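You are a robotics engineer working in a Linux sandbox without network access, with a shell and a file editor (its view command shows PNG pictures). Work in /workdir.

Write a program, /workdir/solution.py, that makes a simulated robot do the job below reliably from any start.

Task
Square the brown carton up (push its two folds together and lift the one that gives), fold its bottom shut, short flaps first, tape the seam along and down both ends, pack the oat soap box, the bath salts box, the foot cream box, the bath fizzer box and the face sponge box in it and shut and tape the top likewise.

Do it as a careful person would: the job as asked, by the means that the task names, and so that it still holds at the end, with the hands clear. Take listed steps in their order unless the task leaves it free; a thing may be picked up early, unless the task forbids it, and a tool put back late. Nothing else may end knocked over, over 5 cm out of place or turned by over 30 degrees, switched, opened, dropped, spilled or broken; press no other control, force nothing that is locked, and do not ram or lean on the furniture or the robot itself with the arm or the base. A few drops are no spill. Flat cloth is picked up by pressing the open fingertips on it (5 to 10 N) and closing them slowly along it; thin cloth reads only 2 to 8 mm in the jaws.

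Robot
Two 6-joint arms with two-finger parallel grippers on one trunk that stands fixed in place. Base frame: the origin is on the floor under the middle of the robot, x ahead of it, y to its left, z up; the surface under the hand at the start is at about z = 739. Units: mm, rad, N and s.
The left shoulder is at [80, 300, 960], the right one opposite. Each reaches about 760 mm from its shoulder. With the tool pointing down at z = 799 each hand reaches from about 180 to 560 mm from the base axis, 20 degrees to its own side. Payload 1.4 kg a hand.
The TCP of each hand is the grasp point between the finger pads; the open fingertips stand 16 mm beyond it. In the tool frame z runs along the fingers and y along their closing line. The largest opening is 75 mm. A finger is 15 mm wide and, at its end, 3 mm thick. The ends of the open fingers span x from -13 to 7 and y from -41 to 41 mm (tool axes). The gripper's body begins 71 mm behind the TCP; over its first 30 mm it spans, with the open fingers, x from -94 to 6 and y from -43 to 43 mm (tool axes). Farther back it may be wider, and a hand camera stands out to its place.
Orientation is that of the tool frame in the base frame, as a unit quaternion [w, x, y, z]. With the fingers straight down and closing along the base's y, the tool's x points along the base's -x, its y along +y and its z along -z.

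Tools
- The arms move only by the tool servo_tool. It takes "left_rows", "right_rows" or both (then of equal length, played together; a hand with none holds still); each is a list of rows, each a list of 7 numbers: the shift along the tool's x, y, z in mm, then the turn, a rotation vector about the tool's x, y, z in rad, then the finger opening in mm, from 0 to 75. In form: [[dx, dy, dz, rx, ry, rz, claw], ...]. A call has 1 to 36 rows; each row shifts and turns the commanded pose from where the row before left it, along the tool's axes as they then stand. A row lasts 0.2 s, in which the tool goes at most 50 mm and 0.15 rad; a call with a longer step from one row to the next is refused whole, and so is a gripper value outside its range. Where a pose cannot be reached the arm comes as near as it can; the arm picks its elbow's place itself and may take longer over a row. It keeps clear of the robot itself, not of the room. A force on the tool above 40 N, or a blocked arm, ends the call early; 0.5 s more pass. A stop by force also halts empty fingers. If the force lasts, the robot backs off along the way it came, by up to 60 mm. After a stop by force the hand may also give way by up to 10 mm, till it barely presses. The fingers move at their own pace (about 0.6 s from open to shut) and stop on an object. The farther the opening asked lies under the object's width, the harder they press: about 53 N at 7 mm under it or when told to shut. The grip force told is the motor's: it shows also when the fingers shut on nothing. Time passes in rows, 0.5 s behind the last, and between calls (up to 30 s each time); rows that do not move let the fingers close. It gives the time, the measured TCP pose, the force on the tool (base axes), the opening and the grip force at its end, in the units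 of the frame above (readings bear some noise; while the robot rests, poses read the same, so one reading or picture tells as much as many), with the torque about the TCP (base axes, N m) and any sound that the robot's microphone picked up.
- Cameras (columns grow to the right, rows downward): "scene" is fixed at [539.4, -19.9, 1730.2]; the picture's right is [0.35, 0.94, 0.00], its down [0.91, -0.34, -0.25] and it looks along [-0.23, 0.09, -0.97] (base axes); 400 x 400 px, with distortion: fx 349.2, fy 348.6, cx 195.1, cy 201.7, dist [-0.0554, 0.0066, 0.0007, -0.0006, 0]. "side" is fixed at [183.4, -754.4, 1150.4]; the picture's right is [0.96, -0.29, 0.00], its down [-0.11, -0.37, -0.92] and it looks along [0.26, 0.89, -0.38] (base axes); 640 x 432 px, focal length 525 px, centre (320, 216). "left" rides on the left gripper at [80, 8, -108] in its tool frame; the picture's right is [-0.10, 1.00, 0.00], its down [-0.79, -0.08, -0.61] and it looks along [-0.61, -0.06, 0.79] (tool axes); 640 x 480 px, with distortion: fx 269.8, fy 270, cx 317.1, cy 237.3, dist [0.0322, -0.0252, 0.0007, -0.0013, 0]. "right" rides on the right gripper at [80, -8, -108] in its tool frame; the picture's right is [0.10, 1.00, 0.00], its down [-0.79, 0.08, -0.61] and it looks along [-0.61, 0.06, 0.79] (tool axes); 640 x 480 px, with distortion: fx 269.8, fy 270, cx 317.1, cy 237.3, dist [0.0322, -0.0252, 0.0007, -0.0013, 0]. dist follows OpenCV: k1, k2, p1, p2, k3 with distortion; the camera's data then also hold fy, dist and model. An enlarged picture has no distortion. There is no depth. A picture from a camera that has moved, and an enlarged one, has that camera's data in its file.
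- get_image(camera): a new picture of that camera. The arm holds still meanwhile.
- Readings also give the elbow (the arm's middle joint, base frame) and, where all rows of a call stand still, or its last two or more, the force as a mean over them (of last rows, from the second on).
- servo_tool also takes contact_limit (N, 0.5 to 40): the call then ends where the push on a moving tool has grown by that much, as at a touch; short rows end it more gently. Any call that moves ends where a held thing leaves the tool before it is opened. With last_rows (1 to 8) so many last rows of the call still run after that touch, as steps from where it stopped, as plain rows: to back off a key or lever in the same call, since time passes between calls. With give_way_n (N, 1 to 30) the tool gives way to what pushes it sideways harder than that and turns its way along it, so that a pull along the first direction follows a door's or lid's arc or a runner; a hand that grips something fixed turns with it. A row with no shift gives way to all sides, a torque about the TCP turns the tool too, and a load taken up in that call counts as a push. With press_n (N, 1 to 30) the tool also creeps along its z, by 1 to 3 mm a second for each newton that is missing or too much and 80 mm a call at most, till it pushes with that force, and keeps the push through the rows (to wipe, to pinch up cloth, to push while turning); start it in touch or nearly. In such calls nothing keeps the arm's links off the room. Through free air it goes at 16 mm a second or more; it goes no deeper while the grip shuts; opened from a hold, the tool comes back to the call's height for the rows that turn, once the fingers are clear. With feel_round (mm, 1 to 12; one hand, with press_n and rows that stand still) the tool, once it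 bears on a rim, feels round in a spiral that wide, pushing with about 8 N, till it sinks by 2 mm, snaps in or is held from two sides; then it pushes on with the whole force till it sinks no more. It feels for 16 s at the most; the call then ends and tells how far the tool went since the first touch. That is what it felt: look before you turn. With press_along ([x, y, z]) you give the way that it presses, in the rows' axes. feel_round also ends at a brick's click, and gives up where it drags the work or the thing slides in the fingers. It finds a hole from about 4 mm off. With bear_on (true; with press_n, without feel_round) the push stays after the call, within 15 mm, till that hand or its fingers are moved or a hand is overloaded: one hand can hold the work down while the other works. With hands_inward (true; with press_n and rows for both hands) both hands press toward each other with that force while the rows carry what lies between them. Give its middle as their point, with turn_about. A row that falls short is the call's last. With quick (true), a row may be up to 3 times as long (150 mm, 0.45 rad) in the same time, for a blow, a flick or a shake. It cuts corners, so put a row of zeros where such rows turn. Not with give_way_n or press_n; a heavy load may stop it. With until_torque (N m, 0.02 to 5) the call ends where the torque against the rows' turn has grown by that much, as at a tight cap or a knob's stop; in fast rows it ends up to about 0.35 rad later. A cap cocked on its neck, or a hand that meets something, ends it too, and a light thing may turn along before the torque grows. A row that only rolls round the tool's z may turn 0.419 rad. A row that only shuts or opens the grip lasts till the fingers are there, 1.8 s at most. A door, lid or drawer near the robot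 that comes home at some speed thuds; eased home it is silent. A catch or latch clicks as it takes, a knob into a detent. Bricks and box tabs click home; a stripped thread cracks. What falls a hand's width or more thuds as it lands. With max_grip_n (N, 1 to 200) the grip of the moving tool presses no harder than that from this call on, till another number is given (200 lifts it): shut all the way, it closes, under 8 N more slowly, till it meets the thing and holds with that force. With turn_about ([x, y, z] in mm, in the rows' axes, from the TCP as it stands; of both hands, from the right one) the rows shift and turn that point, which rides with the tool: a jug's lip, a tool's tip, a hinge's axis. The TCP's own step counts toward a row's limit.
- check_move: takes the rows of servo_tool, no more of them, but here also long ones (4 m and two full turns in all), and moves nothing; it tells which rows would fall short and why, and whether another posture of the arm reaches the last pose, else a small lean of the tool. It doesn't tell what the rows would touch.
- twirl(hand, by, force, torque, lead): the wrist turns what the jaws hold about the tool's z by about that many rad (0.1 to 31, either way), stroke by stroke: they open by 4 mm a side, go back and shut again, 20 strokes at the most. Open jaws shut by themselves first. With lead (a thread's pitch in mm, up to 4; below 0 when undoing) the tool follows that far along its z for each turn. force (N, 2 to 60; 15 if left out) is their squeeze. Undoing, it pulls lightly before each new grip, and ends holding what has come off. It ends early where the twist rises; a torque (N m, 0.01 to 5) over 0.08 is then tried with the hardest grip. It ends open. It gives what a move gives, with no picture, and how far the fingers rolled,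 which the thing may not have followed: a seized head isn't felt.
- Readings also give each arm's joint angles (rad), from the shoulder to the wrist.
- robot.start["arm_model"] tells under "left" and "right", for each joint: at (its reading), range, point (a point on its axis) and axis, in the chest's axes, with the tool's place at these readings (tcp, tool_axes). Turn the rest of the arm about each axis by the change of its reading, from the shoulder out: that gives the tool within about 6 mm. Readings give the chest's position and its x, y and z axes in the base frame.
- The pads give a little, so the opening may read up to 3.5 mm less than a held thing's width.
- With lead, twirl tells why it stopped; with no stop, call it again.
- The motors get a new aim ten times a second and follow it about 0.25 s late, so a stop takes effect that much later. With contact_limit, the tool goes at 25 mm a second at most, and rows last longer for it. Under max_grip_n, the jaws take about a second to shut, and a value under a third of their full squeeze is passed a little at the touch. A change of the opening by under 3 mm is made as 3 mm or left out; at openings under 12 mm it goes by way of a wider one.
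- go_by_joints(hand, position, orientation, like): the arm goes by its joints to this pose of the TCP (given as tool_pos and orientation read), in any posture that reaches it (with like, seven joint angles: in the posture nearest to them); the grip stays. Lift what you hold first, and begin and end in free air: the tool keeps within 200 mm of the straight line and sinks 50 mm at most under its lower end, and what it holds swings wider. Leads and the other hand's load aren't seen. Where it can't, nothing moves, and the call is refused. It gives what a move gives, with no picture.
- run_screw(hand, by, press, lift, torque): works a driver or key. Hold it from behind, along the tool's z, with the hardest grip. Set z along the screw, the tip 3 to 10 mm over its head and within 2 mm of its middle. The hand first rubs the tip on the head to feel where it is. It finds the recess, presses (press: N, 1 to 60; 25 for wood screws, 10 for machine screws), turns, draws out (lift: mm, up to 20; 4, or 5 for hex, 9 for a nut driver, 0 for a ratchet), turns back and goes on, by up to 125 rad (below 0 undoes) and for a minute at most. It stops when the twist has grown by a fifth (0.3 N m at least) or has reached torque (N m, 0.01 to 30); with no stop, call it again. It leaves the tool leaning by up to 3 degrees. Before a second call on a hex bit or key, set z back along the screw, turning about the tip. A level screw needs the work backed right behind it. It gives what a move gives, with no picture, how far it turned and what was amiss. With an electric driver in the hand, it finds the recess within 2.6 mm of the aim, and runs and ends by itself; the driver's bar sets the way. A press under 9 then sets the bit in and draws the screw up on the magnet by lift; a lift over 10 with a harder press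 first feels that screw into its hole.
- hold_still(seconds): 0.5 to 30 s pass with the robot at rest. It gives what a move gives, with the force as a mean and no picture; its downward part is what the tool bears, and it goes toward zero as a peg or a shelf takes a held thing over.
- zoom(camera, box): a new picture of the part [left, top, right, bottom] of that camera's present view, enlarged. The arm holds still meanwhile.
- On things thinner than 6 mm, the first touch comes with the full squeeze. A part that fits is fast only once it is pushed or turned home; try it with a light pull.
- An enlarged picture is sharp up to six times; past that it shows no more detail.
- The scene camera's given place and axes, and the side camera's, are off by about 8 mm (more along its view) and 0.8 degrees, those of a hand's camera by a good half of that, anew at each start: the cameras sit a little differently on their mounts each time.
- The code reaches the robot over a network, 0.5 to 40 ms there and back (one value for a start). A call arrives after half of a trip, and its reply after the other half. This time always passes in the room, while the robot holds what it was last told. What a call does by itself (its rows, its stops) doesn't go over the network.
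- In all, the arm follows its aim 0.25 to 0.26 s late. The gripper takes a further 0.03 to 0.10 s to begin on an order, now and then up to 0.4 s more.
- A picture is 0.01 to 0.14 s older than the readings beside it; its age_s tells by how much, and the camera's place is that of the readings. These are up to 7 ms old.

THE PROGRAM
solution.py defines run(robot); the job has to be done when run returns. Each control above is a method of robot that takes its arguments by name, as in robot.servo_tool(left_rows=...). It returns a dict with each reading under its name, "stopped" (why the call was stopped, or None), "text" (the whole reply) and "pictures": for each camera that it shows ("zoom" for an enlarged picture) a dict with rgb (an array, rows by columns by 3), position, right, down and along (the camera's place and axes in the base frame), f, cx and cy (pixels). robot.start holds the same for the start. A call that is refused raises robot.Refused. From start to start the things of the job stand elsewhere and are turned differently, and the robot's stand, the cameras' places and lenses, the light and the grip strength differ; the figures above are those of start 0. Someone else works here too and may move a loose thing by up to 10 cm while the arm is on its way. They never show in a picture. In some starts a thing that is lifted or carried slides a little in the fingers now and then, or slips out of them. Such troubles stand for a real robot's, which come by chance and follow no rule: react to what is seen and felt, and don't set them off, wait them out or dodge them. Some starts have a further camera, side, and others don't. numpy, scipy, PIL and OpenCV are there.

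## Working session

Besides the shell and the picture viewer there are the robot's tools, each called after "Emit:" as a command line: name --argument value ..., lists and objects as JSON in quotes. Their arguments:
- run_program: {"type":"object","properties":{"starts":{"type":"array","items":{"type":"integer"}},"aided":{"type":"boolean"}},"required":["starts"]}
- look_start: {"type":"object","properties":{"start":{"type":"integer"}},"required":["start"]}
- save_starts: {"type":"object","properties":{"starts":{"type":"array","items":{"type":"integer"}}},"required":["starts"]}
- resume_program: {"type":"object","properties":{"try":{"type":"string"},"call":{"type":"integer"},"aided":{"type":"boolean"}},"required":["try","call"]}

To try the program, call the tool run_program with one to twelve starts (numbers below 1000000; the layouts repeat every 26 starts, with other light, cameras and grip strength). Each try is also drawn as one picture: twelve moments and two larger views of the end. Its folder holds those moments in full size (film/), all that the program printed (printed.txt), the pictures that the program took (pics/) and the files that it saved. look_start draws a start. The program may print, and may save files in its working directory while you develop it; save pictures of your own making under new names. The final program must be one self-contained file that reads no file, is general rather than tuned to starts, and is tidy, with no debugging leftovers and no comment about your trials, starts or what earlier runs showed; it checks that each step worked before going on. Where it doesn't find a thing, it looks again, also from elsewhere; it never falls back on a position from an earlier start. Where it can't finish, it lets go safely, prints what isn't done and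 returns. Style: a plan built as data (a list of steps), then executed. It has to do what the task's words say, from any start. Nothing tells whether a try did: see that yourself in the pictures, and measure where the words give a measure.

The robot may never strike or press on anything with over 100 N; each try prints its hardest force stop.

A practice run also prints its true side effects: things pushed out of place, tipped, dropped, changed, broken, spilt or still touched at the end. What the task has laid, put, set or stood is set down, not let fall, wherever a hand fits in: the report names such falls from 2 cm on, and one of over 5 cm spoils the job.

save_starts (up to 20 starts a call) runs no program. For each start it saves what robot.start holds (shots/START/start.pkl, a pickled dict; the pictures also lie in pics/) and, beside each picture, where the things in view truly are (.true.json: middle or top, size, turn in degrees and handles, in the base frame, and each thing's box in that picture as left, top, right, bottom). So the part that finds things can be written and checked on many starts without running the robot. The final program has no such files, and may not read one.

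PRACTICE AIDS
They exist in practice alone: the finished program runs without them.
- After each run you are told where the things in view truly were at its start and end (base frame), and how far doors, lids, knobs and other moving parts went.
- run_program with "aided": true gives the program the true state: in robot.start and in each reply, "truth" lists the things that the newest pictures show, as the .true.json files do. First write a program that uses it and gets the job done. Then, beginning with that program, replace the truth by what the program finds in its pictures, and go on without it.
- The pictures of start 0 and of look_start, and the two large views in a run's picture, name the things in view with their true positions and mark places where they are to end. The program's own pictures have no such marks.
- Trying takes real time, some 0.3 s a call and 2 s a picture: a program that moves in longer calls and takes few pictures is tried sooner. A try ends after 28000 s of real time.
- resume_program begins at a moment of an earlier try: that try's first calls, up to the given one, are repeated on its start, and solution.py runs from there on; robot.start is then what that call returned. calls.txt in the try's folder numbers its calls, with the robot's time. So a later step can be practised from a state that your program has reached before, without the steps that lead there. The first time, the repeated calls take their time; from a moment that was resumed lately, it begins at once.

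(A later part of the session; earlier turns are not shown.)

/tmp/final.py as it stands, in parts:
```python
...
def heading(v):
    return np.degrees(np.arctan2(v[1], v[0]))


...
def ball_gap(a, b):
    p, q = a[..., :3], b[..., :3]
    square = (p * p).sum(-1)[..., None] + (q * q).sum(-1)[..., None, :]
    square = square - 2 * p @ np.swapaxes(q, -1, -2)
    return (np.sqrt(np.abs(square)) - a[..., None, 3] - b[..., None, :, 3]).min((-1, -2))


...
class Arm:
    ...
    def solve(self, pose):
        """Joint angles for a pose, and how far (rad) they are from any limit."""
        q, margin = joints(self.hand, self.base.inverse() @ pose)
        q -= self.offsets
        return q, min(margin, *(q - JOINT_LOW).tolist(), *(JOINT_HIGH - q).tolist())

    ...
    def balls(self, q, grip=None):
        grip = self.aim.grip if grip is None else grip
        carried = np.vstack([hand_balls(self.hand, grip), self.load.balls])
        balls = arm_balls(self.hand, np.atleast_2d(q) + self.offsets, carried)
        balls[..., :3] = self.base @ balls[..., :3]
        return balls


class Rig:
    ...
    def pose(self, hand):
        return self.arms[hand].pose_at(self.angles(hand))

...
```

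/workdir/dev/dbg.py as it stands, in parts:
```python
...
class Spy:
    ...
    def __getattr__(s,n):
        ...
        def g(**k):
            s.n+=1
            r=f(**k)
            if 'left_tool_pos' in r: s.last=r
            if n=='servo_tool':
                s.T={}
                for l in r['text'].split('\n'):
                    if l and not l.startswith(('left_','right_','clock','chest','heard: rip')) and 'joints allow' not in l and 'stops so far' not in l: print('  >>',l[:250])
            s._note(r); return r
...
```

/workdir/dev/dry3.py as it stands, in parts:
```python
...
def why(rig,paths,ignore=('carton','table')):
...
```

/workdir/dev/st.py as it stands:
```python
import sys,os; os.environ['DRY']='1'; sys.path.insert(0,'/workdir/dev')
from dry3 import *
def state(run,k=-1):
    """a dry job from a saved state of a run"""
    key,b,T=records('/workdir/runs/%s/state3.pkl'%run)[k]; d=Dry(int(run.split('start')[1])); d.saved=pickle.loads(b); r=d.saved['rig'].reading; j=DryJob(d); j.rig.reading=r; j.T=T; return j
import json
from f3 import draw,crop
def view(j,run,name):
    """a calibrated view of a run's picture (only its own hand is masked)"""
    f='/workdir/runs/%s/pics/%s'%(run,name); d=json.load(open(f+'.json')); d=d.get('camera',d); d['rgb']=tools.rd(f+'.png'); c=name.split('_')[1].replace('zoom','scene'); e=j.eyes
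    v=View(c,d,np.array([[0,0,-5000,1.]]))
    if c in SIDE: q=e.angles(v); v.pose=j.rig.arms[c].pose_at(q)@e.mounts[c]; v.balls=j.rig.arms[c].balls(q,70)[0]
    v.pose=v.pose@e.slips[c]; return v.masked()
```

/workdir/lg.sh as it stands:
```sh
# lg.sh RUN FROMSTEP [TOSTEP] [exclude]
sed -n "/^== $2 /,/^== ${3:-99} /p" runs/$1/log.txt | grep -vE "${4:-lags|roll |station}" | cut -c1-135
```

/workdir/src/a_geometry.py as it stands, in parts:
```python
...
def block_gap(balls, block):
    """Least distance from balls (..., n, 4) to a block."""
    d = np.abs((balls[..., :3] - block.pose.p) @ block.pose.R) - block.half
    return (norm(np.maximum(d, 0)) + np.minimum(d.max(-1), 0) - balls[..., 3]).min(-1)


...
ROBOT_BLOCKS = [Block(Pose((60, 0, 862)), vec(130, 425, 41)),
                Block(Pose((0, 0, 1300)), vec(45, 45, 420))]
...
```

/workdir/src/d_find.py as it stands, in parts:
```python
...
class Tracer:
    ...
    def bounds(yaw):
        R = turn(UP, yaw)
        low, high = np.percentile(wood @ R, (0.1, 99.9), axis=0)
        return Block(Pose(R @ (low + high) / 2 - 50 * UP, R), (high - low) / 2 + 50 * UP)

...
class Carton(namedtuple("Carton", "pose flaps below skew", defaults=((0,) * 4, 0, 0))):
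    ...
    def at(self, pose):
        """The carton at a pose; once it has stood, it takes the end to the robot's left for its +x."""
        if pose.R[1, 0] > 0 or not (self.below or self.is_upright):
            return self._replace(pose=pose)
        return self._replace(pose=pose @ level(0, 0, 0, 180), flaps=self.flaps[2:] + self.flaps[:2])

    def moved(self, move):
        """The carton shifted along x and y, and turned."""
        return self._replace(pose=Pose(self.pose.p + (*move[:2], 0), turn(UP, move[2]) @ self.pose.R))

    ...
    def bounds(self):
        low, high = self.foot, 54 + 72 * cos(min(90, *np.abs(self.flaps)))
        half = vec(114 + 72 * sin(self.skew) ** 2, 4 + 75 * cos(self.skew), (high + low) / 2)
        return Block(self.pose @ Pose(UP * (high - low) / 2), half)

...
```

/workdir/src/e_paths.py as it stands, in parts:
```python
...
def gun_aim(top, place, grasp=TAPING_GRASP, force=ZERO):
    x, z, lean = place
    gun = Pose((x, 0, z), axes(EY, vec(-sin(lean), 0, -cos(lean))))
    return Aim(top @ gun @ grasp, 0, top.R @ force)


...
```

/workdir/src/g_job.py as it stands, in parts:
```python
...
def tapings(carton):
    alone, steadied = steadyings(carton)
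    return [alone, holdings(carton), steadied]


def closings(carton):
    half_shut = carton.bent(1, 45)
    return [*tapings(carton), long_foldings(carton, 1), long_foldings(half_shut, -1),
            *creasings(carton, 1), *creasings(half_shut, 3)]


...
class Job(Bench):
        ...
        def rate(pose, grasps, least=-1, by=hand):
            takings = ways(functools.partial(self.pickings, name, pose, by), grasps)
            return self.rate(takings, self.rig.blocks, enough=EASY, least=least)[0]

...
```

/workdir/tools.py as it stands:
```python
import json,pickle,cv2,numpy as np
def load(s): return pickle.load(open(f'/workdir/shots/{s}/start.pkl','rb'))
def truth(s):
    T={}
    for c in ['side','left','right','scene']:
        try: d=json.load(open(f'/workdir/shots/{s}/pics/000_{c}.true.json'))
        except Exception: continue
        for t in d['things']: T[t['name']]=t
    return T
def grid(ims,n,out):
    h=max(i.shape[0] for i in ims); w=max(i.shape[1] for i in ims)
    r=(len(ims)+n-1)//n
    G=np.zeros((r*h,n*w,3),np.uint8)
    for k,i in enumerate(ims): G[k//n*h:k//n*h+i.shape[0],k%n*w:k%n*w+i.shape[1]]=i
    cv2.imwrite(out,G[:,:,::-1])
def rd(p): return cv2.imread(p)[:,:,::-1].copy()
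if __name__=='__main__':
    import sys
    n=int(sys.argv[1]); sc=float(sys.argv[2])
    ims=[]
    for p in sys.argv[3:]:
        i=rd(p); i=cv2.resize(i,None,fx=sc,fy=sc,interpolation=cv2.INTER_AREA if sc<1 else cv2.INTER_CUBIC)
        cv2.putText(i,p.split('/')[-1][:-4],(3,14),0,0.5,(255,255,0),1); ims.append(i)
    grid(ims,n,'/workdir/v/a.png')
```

Emit:
resume_program --try "104_start52" --call 41 --aided true

```text
start 52: the program ran to its end; ended at 280 s after 71 calls; force stops 0; side effects: none; picture: runs/107_start52/film.png
truly, at the start (base frame, mm): brown carton middle [398.0, -30.0, 742.0], turned -106.0 degrees; oat soap box middle [334.0, 368.0, 763.0], turned -111.0 degrees; brown carton inside top [355.0, -18.0, 819.0], turned -106.0 degrees; bath salts box middle [418.0, 337.0, 766.0], turned -106.0 degrees; foot cream box middle [344.0, 260.0, 763.0], turned 163.0 degrees; bath fizzer box middle [274.0, 200.0, 767.0], turned 157.0 degrees; face sponge box middle [359.0, 172.0, 762.0], turned 166.0 degrees; gift tray middle [348.0, 273.0, 747.0], turned 161.0 degrees; brown carton front bottom flap middle [313.0, -6.0, 742.0], turned to 0.0 degrees (shut 90.0, open 0.0); brown carton left bottom flap middle [326.0, 27.0, 749.0], turned to 0.0 degrees (shut 90.0, open 0.0); brown carton back bottom flap middle [272.0, -151.0, 751.0], turned to 0.0 degrees (shut 90.0, open 0.0); brown carton left wall middle [408.0, 4.0, 749.0], turned to 2.0 degrees (shut 90.0, open 0.0); brown carton right bottom flap middle [267.0, -185.0, 745.0], turned to -0.0 degrees (shut 90.0, open 0.0); brown carton back wall middle [358.0, -174.0, 751.0], turned to 178.0 degrees (shut 90.0, open 0.0); brown carton right wall middle [348.0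, -208.0, 745.0], turned to 2.0 degrees (shut 90.0, open 0.0); brown carton left top flap middle [489.0, -19.0, 749.0], turned to 0.0 degrees (shut 90.0, open 0.0)
truly, at the end (base frame, mm): brown carton middle [451.0, -13.0, 742.0], turned -89.0 degrees; oat soap box middle [334.0, 368.0, 763.0], turned -111.0 degrees; brown carton inside top [407.0, -13.0, 819.0], turned -89.0 degrees; bath salts box middle [418.0, 337.0, 766.0], turned -106.0 degrees; foot cream box middle [344.0, 260.0, 763.0], turned 163.0 degrees; bath fizzer box middle [274.0, 200.0, 767.0], turned 157.0 degrees; face sponge box middle [359.0, 172.0, 762.0], turned 166.0 degrees; brown carton back bottom flap middle [364.0, -136.0, 832.0], turned to 0.0 degrees (shut 90.0, open 0.0); brown carton right bottom flap middle [368.0, -186.0, 785.0], turned to -0.0 degrees (shut 90.0, open 0.0); brown carton left bottom flap middle [366.0, 36.0, 789.0], turned to 0.0 degrees (shut 90.0, open 0.0); brown carton back wall middle [452.0, -136.0, 832.0], turned to 145.3 degrees (shut 90.0, open 0.0); brown carton right wall middle [453.0, -185.0, 785.0], turned to 34.7 degrees (shut 90.0, open 0.0); brown carton front bottom flap middle [363.0, -13.0, 742.0], turned to 0.2 degrees (shut 90.0, open 0.0); brown carton left wall middle [451.0, 37.0, 789.0], turned to 34.7 degrees (shut 90.0, open 0.0); red tape gun middle [466.0, -403.0, 776.0], turned -7.0 degrees; tape tray middle [466.0, -402.0, 747.0], turned -99.0 degrees
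truly, parts that move: brown carton front bottom flap turns from 90 (shut) to 0 (open) degrees: 0 at the start, 0 to 0.2 on the way, 0.2 at the end; brown carton left bottom flap turns from 90 (shut) to 0 (open) degrees: 0 at the start, 0 to 0 on the way, 0 at the end; brown carton back bottom flap turns from 90 (shut) to 0 (open) degrees: 0 at the start, 0 to 0 on the way, 0 at the end; brown carton left wall turns from 90 (shut) to 0 (open) degrees: 2 at the start, 2 to 93.2 on the way, 34.7 at the end; brown carton right bottom flap turns from 90 (shut) to 0 (open) degrees: -0 at the start, -0 to -0 on the way, -0 at the end; brown carton back wall turns from 90 (shut) to 0 (open) degrees: 178 at the start, 86.8 to 178 on the way, 145.3 at the end; brown carton right wall turns from 90 (shut) to 0 (open) degrees: 2 at the start, 2 to 93.2 on the way, 34.7 at the end; brown carton left top flap turns from 90 (shut) to 0 (open) degrees: 0 at the start, 0 to 0 on the way, 0 at the end
last step 1
```

```bash
cd /workdir && cut -c1-160 runs/107_start52/log.txt | grep -v lags; echo; sh lg.sh 104_start56 15 18 "lags|tips|creas|^#" | head -24; echo;  sh lg.sh 104_start62 18 | head -14
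```

```text
== 1 push the carton's folds (109 s, #1)
  station -0.09 (469 -59.9 107 162) 
  slide 0.13 (469,-79/107 [140.  -3.   0.] ((10 0 0) (10 0 75))) 
   saw carton 466,-80 az103 sk90.0 f0,0,0,0 q67 | err 2,1,0 a-0.5 sk88.0 f0,0,0,0
  station -0.05 (451 -80.2 87.6 47) 
  slide 0.23 (450,-80/87 [140.  -3.   0.] ((10 0 75) (10 0 0))) 
   saw carton 462,-81 az91 sk90.0 f0,0,0,0 q64 | err 2,2,0 a-0.4 sk88.0 f0,0,0,0
  station -0.05 (447 -80.8 88 23) 
  slide 0.23 (447,-80/87 [140.  -3.   0.] ((10 0 75) (10 0 0))) 
   saw carton 455,-81 az89 sk90.0 f0,0,0,0 q66 | err 2,1,0 a-0.6 sk88.0 f0,0,0,0
  station 0.04 (455 -80.5 89.4 0) 
  squaring 0.04 ((-20 42 0.2) (-20 30 0.6)) 
  landed  ([ 4. -5.  2.] [10.  3. -2.]) 
#55 landed L e[-4  5 -2] F[-1  1  5] w0 R e[-10  -3   2] F[-5 -3 12] w14 c[453 -82 747] az89 w0 th2.0 
  shut  ([ 4. -5.  2.] [10.  3. -2.] 367 12.6) 
#59 shut L e[  3 -10   3] F[ 0 17  3] w0 R e[-2  5  1] F[ -1 -19   4] w13 c[453 -93 747] az90 w0 th2.0 
   saw carton 453,-72 az90 sk54.4 f1,-2,-1,2 q62,36,33,33,29,29 | err 1,2,1 a-0.5 sk55.3 f0,0,0,0

== 15 fold the short top (1496 s, #731)
  station 0.22 (390 -67.4 56.1 0) 
  >> head pan, tilt: [0.136, 1.082]
  >> head pan, tilt: [0.136, 1.082]
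  >> head pan, tilt: [0.136, 1.082]
  >> head pan, tilt: [0.136, 1.082]
  >> head pan, tilt: [0.136, 1.082]
  >> head pan, tilt: [0.136, 1.082]
  >> head pan, tilt: [0.136, 1.082]
  >> head pan, tilt: [0.136, 1.082]
   saw carton 385,-63 az54 sk-0.6 f21,0,4,-2 q60 | err -3,0,3 a-0.2 sk-0.7 f23,-2,0,1
  >> head pan, tilt: [0.136, 1.082]
  >> head pan, tilt: [0.136, 1.082]
  >> head pan, tilt: [0.136, 1.082]
  >> head pan, tilt: [0.136, 1.082]
  >> head pan, tilt: [0.136, 1.082]
  >> head pan, tilt: [0.136, 1.082]
  >> head pan, tilt: [0.136, 1.082]
  >> head pan, tilt: [0.136, 1.082]
  >> head pan, tilt: [0.136, 1.082]
   saw carton 388,-65 az54 sk-0.5 f22,0,23,-1 q60 | err -1,0,3 a-0.5 sk-0.7 f23,-2,23,1
  station 0.19 (388 -65.1 54.1 0) 
  the short flaps 0.45 ((15 15) (15 0)) 
  >> head pan, tilt: [0.136, 1.082]

== 18 put the tape gun (1728 s, #869)
  relay 0.25 (0.1 800,-128/27 [ 0.5  0.  -0.9]) 
   saw tape gun 633,-169 az73 | err 3,12,-5 a-0.7
   saw tape gun 635,-169 az72 | err 4,12,-5 a-1.1
put the tape gun back: the right hand has met something on its way
  tips [340.9 -64.4 178.8] [-218.5  378.1  -37.2] [653, 479, 284, 231]
#876 L e[ 2  1 -1] F[ 0  1 -1] w74 R e[-11 -12  13] F[ 0 -1  0] w60 c[519  63 795] az152 w89 th89.8 lb90 ft90 lt90
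   saw carton 518,63 az151 sk0.2 f90,90,90,90 q61 | err -1,0,2 a-0.3 sk-0.2 f90,90,90,90
   saw tape gun 626,-176 az75
  relay 0.25 (0.1 800,-128/27 [ 0.5  0.  -0.9]) 
   saw tape gun 629,-165 az74 | err 4,13,-5 a0.3
   saw tape gun 630,-165 az74 | err 4,13,-5 a0.2
put the tape gun back: the right hand has met something on its way
  tips [341.  -63.7 178.8] [-215.2  375.8  -38.3] [653, 479, 284, 231]
```

```bash
cd /workdir && sed -i "s/'chest','heard: rip'/'chest','heard: rip','head pan'/" dev/dbg.py; sed -i 's/grep -vE "${4:-lags|roll |station}"/grep -vE "head pan|${4:-lags|roll |station}"/' lg.sh; sh lg.sh 104_start56 16 18 "lags|tips|creas|^#" | head -20; grep -E "tape gun [0-9]|relay|grip .* 2[12]\.[0-9] |^== (6|17|18)" runs/104_start62/log.txt | head -22 | cut -c1-100; ls runs/104_start62/pics | grep png | sort -n | awk -F_ '$1>900 && $1<945' | tr '\n' ' '
```

```text
== 16 fold the long top (1581 s, #769)
  station -0.29 (408 -203 113 256) 
  slide 0.01 (398,-134/83 [117.   0.  10.] ((25 36 0) (5 31 213))) 
   saw carton 397,-129 az81 sk-0.5 f86,0,89,1 q67 | err -2,1,3 a0.2 sk-0.7 f87,-1,87,1
  station -0.34 (427 -139 117 104) 
  slide 0.01 (411,-134/99 [117.   0.  10.] ((25 36 0) (25 36 180))) 
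   saw carton 416,-133 az98 sk-1.1 f84,-1,89,1 q65 | err -1,0,3 a0.1 sk-0.7 f87,-1,87,-99
  station -0.28 (402 -239 110 131) 
  slide 0.04 (408,-185/110 [117.   0.  10.] ((25 36 0) (45 36 180))) 
   saw carton 411,-182 az110 sk-1.2 f83,0,88,0 q63 | err -1,0,3 a0.4 sk-0.7 f87,-1,87,1
  station -0.30 (422 -157 116 38.2) 
  slide 0.03 (416,-169/113 [117.   0.  10.] ((25 36 0) (45 36 180))) 
   saw carton 416,-172 az113 sk-1.2 f85,-1,88,0 q63 | err -1,0,3 a0.5 sk-0.7 f87,-1,87,1
  station -0.22 (416 -172 114 0) 
   saw carton 417,-174 az113 sk-1.2 f83,22,88,0 q64 | err -1,0,3 a0.5 sk-0.7 f87,22,87,1
  a long flap 0.54 (0 left ([-0.1  0.9 -0.5] 65.1 -1.1)) 
   saw carton 417,-174 az113 sk-1.2 f83,48,88,0 q65 | err -1,0,3 a0.2 sk-0.7 f87,46,87,1
   saw carton 415,-176 az112 sk-1.5 f83,47,87,23 q63 | err -1,-1,3 a0.2 sk-0.7 f87,46,87,23
  a long flap 0.38 (80 right ([ 0.5 -0.7 -0.5] 61.3 1.18)) 
   saw carton 415,-176 az112 sk-1.2 f84,48,89,47 q65 | err -1,-1,3 a0.1 sk-0.7 f87,46,87,46
   saw tape gun 800,-129 az27
== 6 tape the bottom seam (563 s, #240)
  relay 0.24 (0.1 651,-136/73 [ 0.5  0.  -0.9]) 
   saw tape gun 803,-134 az25 | err 1,0,1 a-0.3
   saw tape gun 803,-134 az25 | err 1,-1,1 a-0.3
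   saw tape gun 649,-139 az72 | err 6,11,-9 a-1.9
   saw tape gun 639,-149 az73 | err 1,-2,-9 a-0.5
   saw tape gun 638,-148 az73 | err 1,-2,-9 a-0.3
  grip  ([ 4.  6. -3.] 21.7 54) 
   saw tape gun 636,-164 az74 | err 4,-1,-11 a0.5
== 17 tape the top seam (1512 s, #747)
   saw tape gun 637,-164 az74 | err 4,-1,-11 a0.4
   saw tape gun 630,-182 az73 | err 1,-2,-5 a-0.5
== 18 put the tape gun (1728 s, #869)
  relay 0.25 (0.1 800,-128/27 [ 0.5  0.  -0.9]) 
   saw tape gun 633,-169 az73 | err 3,12,-5 a-0.7
   saw tape gun 635,-169 az72 | err 4,12,-5 a-1.1
   saw tape gun 626,-176 az75
  relay 0.25 (0.1 800,-128/27 [ 0.5  0.  -0.9]) 
   saw tape gun 629,-165 az74 | err 4,13,-5 a0.3
   saw tape gun 630,-165 az74 | err 4,13,-5 a0.2
   saw tape gun 626,-176 az74
904_right.png 910_right.png 913_zoom.png 914_left.png 915_right.png 920_right.png 922_right.png 924_zoom.png 925_scene.png 926_zoom.png 927_left.png 928_right.png 933_zoom.png 934_left.png 935_right.png 938_zoom.png 939_left.png 940_right.png 944_right.png 
```

```bash
cd /workdir && P=runs/104_start62/pics; python3 tools.py 3 0.7 $P/922_right.png $P/924_zoom.png $P/928_right.png $P/925_scene.png runs/104_start56/film/09*.png runs/104_start56/film/11*.png
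```

```text
(no output)
```

View /workdir/v/a.png

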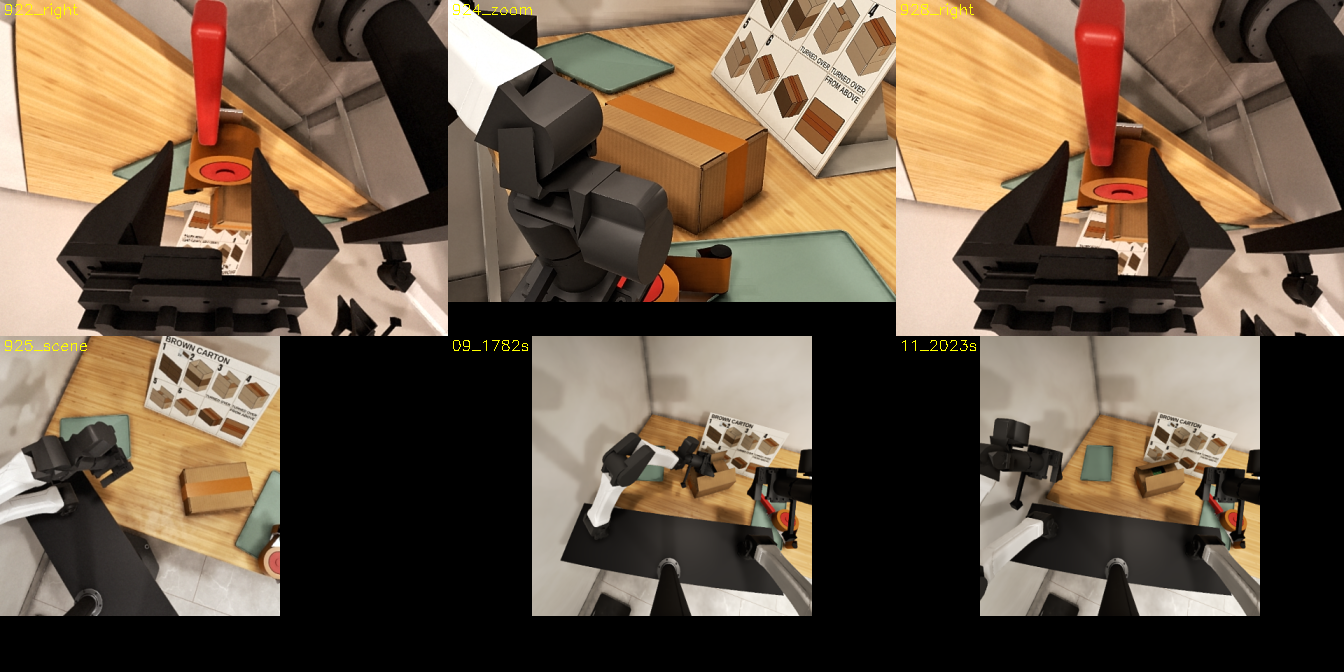

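```bash
cd /workdir && cat > /tmp/r3.py <<'E'
import sys; sys.path.insert(0,'/workdir/dev')
from st import *
for r in ('104_start56','091_start30'):
    j=state(r,16); rig=j.rig
    print(r,rig.berth,'; '.join('%s %s %d %s'%(n,b.pose.p.round().astype(int),round(heading(b.pose.R[:,0])),b.half.round().astype(int)) for n,b in rig.blocks.items()))
    print([a.offsets.round(3)*57.3 for a in rig.arms.values()])
E
python3 /tmp/r3.py; for r in 104_start56 091_start30; do grep -E "^== (5|6|16|17) |station|steadying the carton 0|holding the flaps" runs/$r/log.txt | sed -n '/== 6/,+3p;/== 17/,+3p' | cut -c1-80; done
```

```text
104_start56 10 table [ 486 -222  688] -13 [398 604  50]; leaflet [ 597 -317  855] -13 [150 212  28]; wall [667 562 688] -13 [1500  200 1500]; tape gun [ 199 -577  774] -151 [87 64 29]; handle [ 326 -487  774] -151 [63 11 16]; tape tray [ 261 -523  744] 70 [ 85 168   6]; gift tray [517 198 744] 95 [ 95 140   6]; carton [389 -66 827] 54 [114  79  89]
[array([ 0.1,  0.1,  0.1,  3. , -0.1, -1.7]), array([ 0.1,  0.5,  0.1,  0.1, -0.2,  1. ])]
091_start30 13 table [ 489 -220  691] -13 [400 605  50]; leaflet [ 612 -321  859] -12 [150 212  28]; wall [671 565 691] -13 [1500  200 1500]; tape gun [ 264 -543  777] -134 [87 64 29]; handle [ 358 -419  777] -134 [63 11 16]; tape tray [ 264 -522  747] 70 [ 85 168   6]; gift tray [515 199 747] 95 [ 95 140   6]; carton [422 -71 831] 42 [114  79  90]
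[array([ 0.1,  0.1, -0.1,  3. , -0.2, -1.8]), array([ 0.1,  0.4, -0.1,  0.2, -0.1,  0.9])]
== 6 tape the bottom seam (866 s, #360)
  station -0.04 (393 -180 119 0) 
  holding the flaps 0.40 (45) 
  station -0.20 (278 -23.4 88.8 264) 
== 17 tape the top seam (1887 s, #886)
  station -0.26 (415 -176 113 0) 
  station -0.26 (415 -176 113 0) 
  station -0.26 (415 -176 112 0) 
== 6 tape the bottom seam (769 s, #318)
  station -0.06 (440 -38.3 173 58) 
  station 0.03 (441 -38.2 174 0) 
  steadying the carton 0.03 ([ 0.2  0.5 -0.9] 90) 
== 17 tape the top seam (2088 s, #956)
  station -0.27 (416 -231 111 164) 
  station -0.33 (442 -89.6 124 236) 
  station -0.23 (428 -149 119 48) 
```

```bash
cd /workdir && cat > /tmp/r4.py <<'E'
import sys; sys.path.insert(0,'/workdir/dev')
from st import *
j=state('104_start56',16); rig=j.rig; c0=j.carton
out=[]
for x in (400,440,480,520):
  for y in (-90,-50,-10,30):
    for az in (125,140,155,170,185):
        c=c0.moved((x-c0.pose.p[0],y-c0.pose.p[1],az-heading(c0.pose.R[:,0])))
        room=j.room(c.bounds(),overhang=45)
        if room<-25: continue
        out.append((x,y,az,round(room),[round(j.rate(w,['table'],enough=.25)[0],2) for w in tapings(c0.at(c.pose))]))
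out.sort(key=lambda o:-min(o[3]/80,*o[4]))
for o in out[:12]: print(*o[:4],*o[4])
for x,y,az,*_ in out[:3]:
    c=c0.moved((x-c0.pose.p[0],y-c0.pose.p[1],az-heading(c0.pose.R[:,0])))
    for w in tapings(c0.at(c.pose))[:2]:
        e,o,p=j.rate(w,['table']); rig.arms['right'].load=w.load; why(rig,{'right':p['right']}); rig.arms['right'].load=NO_LOAD
E
python3 /tmp/r4.py; sed -n '/^def find_leaflet/,/^def /p' src/d_find.py | head -40
```

```text
440 -90 125 -24 -0.28 -0.24 -0.28
440 -50 125 -7 -0.28 -0.12 -0.37
440 -50 170 -1 -0.43 -0.17 -0.43
440 -10 170 4 -0.43 0.1 -0.43
440 30 170 -19 -0.43 0.1 -0.43
480 -10 155 -18 -0.43 -0.28 -0.43
480 -10 170 -12 -0.43 -0.38 -0.43
440 -10 140 -23 -0.51 -0.49 -0.51
480 -50 170 -23 -0.43 -0.51 -0.43
440 -10 155 -2 -0.54 -0.43 -0.54
520 -90 170 -23 -0.12 -0.56 -0.12
440 -50 140 1 -0.51 -0.61 -0.51
    right 0.65:j2 0.53:1 0.35:1 0.03:0 0.16:1
    right -0.24:leafle 0.77:j2 0.65:j2
    right 0.71:j2 0.43:1 0.26:1 0.03:0 0.12:1
    right -0.12:leafle 0.79:j2 0.71:j2
    right 0.36:j4 0.01:j2 -0.07:j2 -0.13:j2 -0.08:1
    right -0.17:leafle 0.29:j4 0.37:j4
def find_leaflet(views, table):
    sheet = solid((298, 420, 0))
    guess = table.pose @ Pose(table.half * (-1, 1, 1) + (500, -550, 130), turn(EY, -60))
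    for reach, swing in ((80, 12), (200, 40)):
        pose, support = Tracer(views).locate(sheet, guess, reach, range(-swing, swing + 1, 4), 10)
        if support > 0.55:
            break
    return Block(pose.back(25), vec(150, 212, 28))


def flat_shape(flat):
```

```bash
cd /workdir && grep -n -A6 "^ROBOT_BLOCKS" src/a_geometry.py; cat > /tmp/r4.py <<'E'
import sys; sys.path.insert(0,'/workdir/dev')
from st import *
j=state('104_start56',16); rig=j.rig; c0=j.carton
for x,y,az in ((430,-150,85),(440,-100,100),(420,-200,100),(540,0,180),(580,0,180),(580,0,170)):
    c=c0.moved((x-c0.pose.p[0],y-c0.pose.p[1],az-heading(c0.pose.R[:,0])))
    print(x,y,az,'room',round(j.room(c.bounds(),overhang=45)))
    for w in tapings(c0.at(c.pose))[:2]:
        e,o,p=j.rate(w,['table']); rig.arms['right'].load=w.load; print('  %.2f'%e,end=''); why(rig,{'right':p['right']}); rig.arms['right'].load=NO_LOAD
rig.arms['right'].load=GUN
c=c0.moved((440-c0.pose.p[0],-100-c0.pose.p[1],100-heading(c0.pose.R[:,0])))
b=rig.arms['right'].balls(rig.arms['right'].solve(gun_aim(c.top,STRIP[3][1]).pose)[0],0)[0]
for k in np.argsort([block_gap(x[None,None],ROBOT_BLOCKS[0])[0] for x in b])[:4]: print(k,len(b),b[k].round())
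E
python3 /tmp/r4.py; sed -n '/^def hand_balls/,/^def block_gap/p' src/a_geometry.py
```

```text
124:ROBOT_BLOCKS = [Block(Pose((60, 0, 862)), vec(130, 425, 41)),
125-                Block(Pose((0, 0, 1300)), vec(45, 45, 420))]
126-
127-
128-def forward(hand, q):
129-    """Tool places, tool axes and link points for joint angles (..., 6)."""
130-    q = np.asarray(q, float)[..., None]
430 -150 85 room 9
  0.08    right 0.56:j2 0.20:j4 0.18:j4 0.18:j4 0.08:reach
  0.19    right 0.19:j2 0.44:j2 0.58:j2
440 -100 100 room -8
  0.26    right 0.62:j2 0.33:j4 0.31:j4 0.31:j4 0.26:reach
  0.37    right 0.37:j2 0.55:j2 0.63:j2
420 -200 100 room -9
  0.31    right 0.45:j2 0.37:j4 0.34:j4 0.34:j4 0.31:j4
  0.34    right 0.36:j2 0.48:j2 0.45:j2
540 0 180 room 11
  0.02    right 0.16:reach 0.24:j2 0.13:j2 0.02:j3 0.20:j2
  -0.60    right -0.60:leafle -0.36:reach 0.21:reach
580 0 180 room 11
  -0.09    right -0.09:reach 0.36:j2 0.24:j2 0.10:j3 0.29:j2
  -0.84    right -0.84:reach -0.62:reach -0.04:reach
580 0 170 room 1
  0.11    right 0.14:reach 0.42:j2 0.32:j3 0.11:j3 0.39:j2
  -0.56    right -0.56:reach -0.35:reach 0.19:reach
33 88 [219. 190. 967.  31.]
84 88 [204. 122. 984.  36.]
32 88 [244. 191. 965.  31.]
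72 88 [  87. -223. 1006.   40.]
def hand_balls(hand, grip):
    """Balls (x, y, z, radius) that fill the gripper, from its tips on, and its camera."""
    finger = [(0, 14, 2), (0, 6, 3), (-3, -4, 4), (-2, -15, 5), (-14, -15, 5), (-2, -30, 7),
              (-18, -30, 7), (-30, -32, 6), (-3, -46, 9), (-25, -46, 9), (-48, -48, 8),
              (-5, -62, 11), (-30, -62, 11), (-55, -62, 10), (-80, -63, 9)]
    balls = [(x, s * (grip / 2 + r), z, r) for x, z, r in finger for s in (-1, 1)]
    balls += [(-44, 0, z, 31) for z in (-100, -125, -150, -175)] + [(-85, 0, -105, 14)]
    balls += [(x, y, -84, 14) for x in (-82, -57, -32, -6) for y in (-30, 0, 30)]
    balls += [(x, SIDE[hand] * x / 10, 0.12 * x - 122, 7) for x in (0, 15, 30, 45, 60)]
    return np.array(balls + [(86, 8 * SIDE[hand], -116, 16)], float)


def arm_balls(hand, q, carried):
    """Balls of the whole arm at joint angles (n, 6), with those that the tool carries."""
    p, R, (shoulder, elbow, pitch, wrist, over, out) = forward(hand, q)
    links = [(shoulder + (elbow - shoulder) * t, 40) for t in np.linspace(0.3, 1, 5)]
    links += [(elbow + (pitch - elbow) * t + 55 * (1 - t) * over, 36) for t in np.linspace(0, 1, 8)]
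    links += [(wrist + 45 * out, 30), (wrist + 68 * out, 31),
              (pitch + (wrist - pitch) / 3 + 25 * out, 28)]
    centres = np.concatenate([p[:, None] + carried[:, :3] @ np.swapaxes(R, 1, 2),
                              np.stack([c for c, _ in links], 1)], 1)
    radii = np.concatenate([carried[:, 3], [r for _, r in links]])
    return np.dstack([centres, np.broadcast_to(radii, centres.shape[:2])])
```

```bash
cd /workdir && cat > /tmp/r4.py <<'E'
import sys; sys.path.insert(0,'/workdir/dev')
from st import *
j=state('104_start56',16); rig=j.rig; c0=j.carton
for x,y,az in ((430,-150,85),(425,-100,100),(405,-200,100),(410,-160,110)):
    c=c0.moved((x-c0.pose.p[0],y-c0.pose.p[1],az-heading(c0.pose.R[:,0])))
    print(x,y,az,'room',round(j.room(c.bounds(),overhang=45)),*['%.2f'%j.rate(w,['table'])[0] for w in closings(c0.at(c.pose))])
    w=tapings(c0.at(c.pose))[2]
    e,o,p=j.rate(w,['table']); rig.arms['right'].load=w.load; print('  %.2f'%e,o[0][:,2],o[1],end=''); why(rig,{'left':p['left']})
    B={h:rig.arms[h].balls([rig.arms[h].solve(a.pose)[0] for a in p[h]],0) for h in SIDE}
    print('   gaps',ball_gap(*B.values()).round()); rig.arms['right'].load=NO_LOAD
E
python3 /tmp/r4.py
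```

```text
430 -150 85 room 9 0.08 0.19 -1.22 0.70 0.39 0.13 0.27
  -1.22 [-0.5  0.5 -0.7] 90    left -1.05:reach -1.05:reach -0.68:reach -0.68:reach -0.68:reach
   gaps [128. -50. -45. -35. -43.]
425 -100 100 room 5 0.26 0.32 -1.05 0.72 0.39 0.23 0.12
  -1.05 [-0.6  0.6 -0.5] 90    left -0.81:reach -0.81:reach -0.48:reach -0.48:reach -0.48:reach
   gaps [142. -38. -44. -40. -36.]
405 -200 100 room 3 0.28 0.31 -0.78 0.70 0.39 0.23 0.16
  -0.78 [-0.6  0.6 -0.5] 90    left -0.52:reach -0.52:reach -0.20:reach -0.20:reach -0.20:reach
   gaps [136.   1. -29. -16. -27.]
410 -160 110 room -3 0.15 0.42 -0.44 0.62 0.38 0.23 0.15
  -0.44 [-0.5  0.5 -0.7] 90    left -0.33:j5 -0.33:j5 -0.44:j5 -0.44:j5 -0.44:j5
   gaps [129.  41.  31.  27.   5.]
```

```bash
cd /workdir && cat > /tmp/r4.py <<'E'
import sys; sys.path.insert(0,'/workdir/dev')
from st import *
j=state('104_start56',16); rig=j.rig; c0=j.carton
ALL=[R for R in TURNS if R[2,2]<-0.2]
print(len(ALL),len(INWARD))
for x,y,az in ((430,-150,85),(425,-100,100),(405,-200,100),(395,-250,100),(410,-160,110),(430,-90,115),(440,-50,120)):
    c=c0.moved((x-c0.pose.p[0],y-c0.pose.p[1],az-heading(c0.pose.R[:,0])))
    W=tapings(c0.at(c.pose)); w=W[2]
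    print(x,y,az,'room',round(j.room(c.bounds(),overhang=45)),*['%.2f'%j.rate(w,['table'])[0] for w in W])
    w=w._replace(options=list(itertools.product(ALL,(100,50,0,-50))))
    e,o,p=j.rate(w,['table']); rig.arms['right'].load=w.load; print('  %.2f'%e,o[0][:,2],o[1],end=''); why(rig,{'left':p['left'][1:3]})
    B={h:rig.arms[h].balls([rig.arms[h].solve(a.pose)[0] for a in p[h]],0) for h in SIDE}
    print('   gaps',ball_gap(*B.values()).round()); rig.arms['right'].load=NO_LOAD
E
python3 /tmp/r4.py
```

```text
888 156
430 -150 85 room 9 0.08 0.19 -1.22
  -0.65 [-0.5 -0.5 -0.7] 50    left 0.21:reach 0.55:reach
   gaps [ 55. -20. -11. -15. -14.]
425 -100 100 room 5 0.26 0.32 -1.05
  -0.62 [-0.1 -0.9 -0.5] 100    left 0.75:j4 0.57:near0
   gaps [ 40. -13.  -9. -14.  -7.]
405 -200 100 room 3 0.28 0.31 -0.78
  -0.48 [-0.5  0.1 -0.9] 100    left 0.05:reach 0.11:j5
   gaps [124.  36.   6.   5.   4.]
395 -250 100 room 2 0.29 0.22 -0.55
  -0.46 [-0.7  0.7 -0.3] 100    left -0.46:reach -0.11:reach
   gaps [146.  30.  -8.  -2.  11.]
410 -160 110 room -3 0.15 0.42 -0.44
  -0.01 [-0.8  0.4 -0.5] 100    left 0.35:reach 0.53:j4
   gaps [137.  71.  29.  32.  20.]
430 -90 115 room -11 0.35 0.23 -0.54
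  -0.19 [-0.7  0.3 -0.7] 100    left 0.17:j5 0.06:j5
   gaps [137.  62.  18.  20.   5.]
440 -50 120 room -14 0.24 0.06 -0.60
  -0.25 [-0.9  0.1 -0.5] 100    left 0.64:j4 0.68:near0
   gaps [136.  57.   8.  10.   7.]
```

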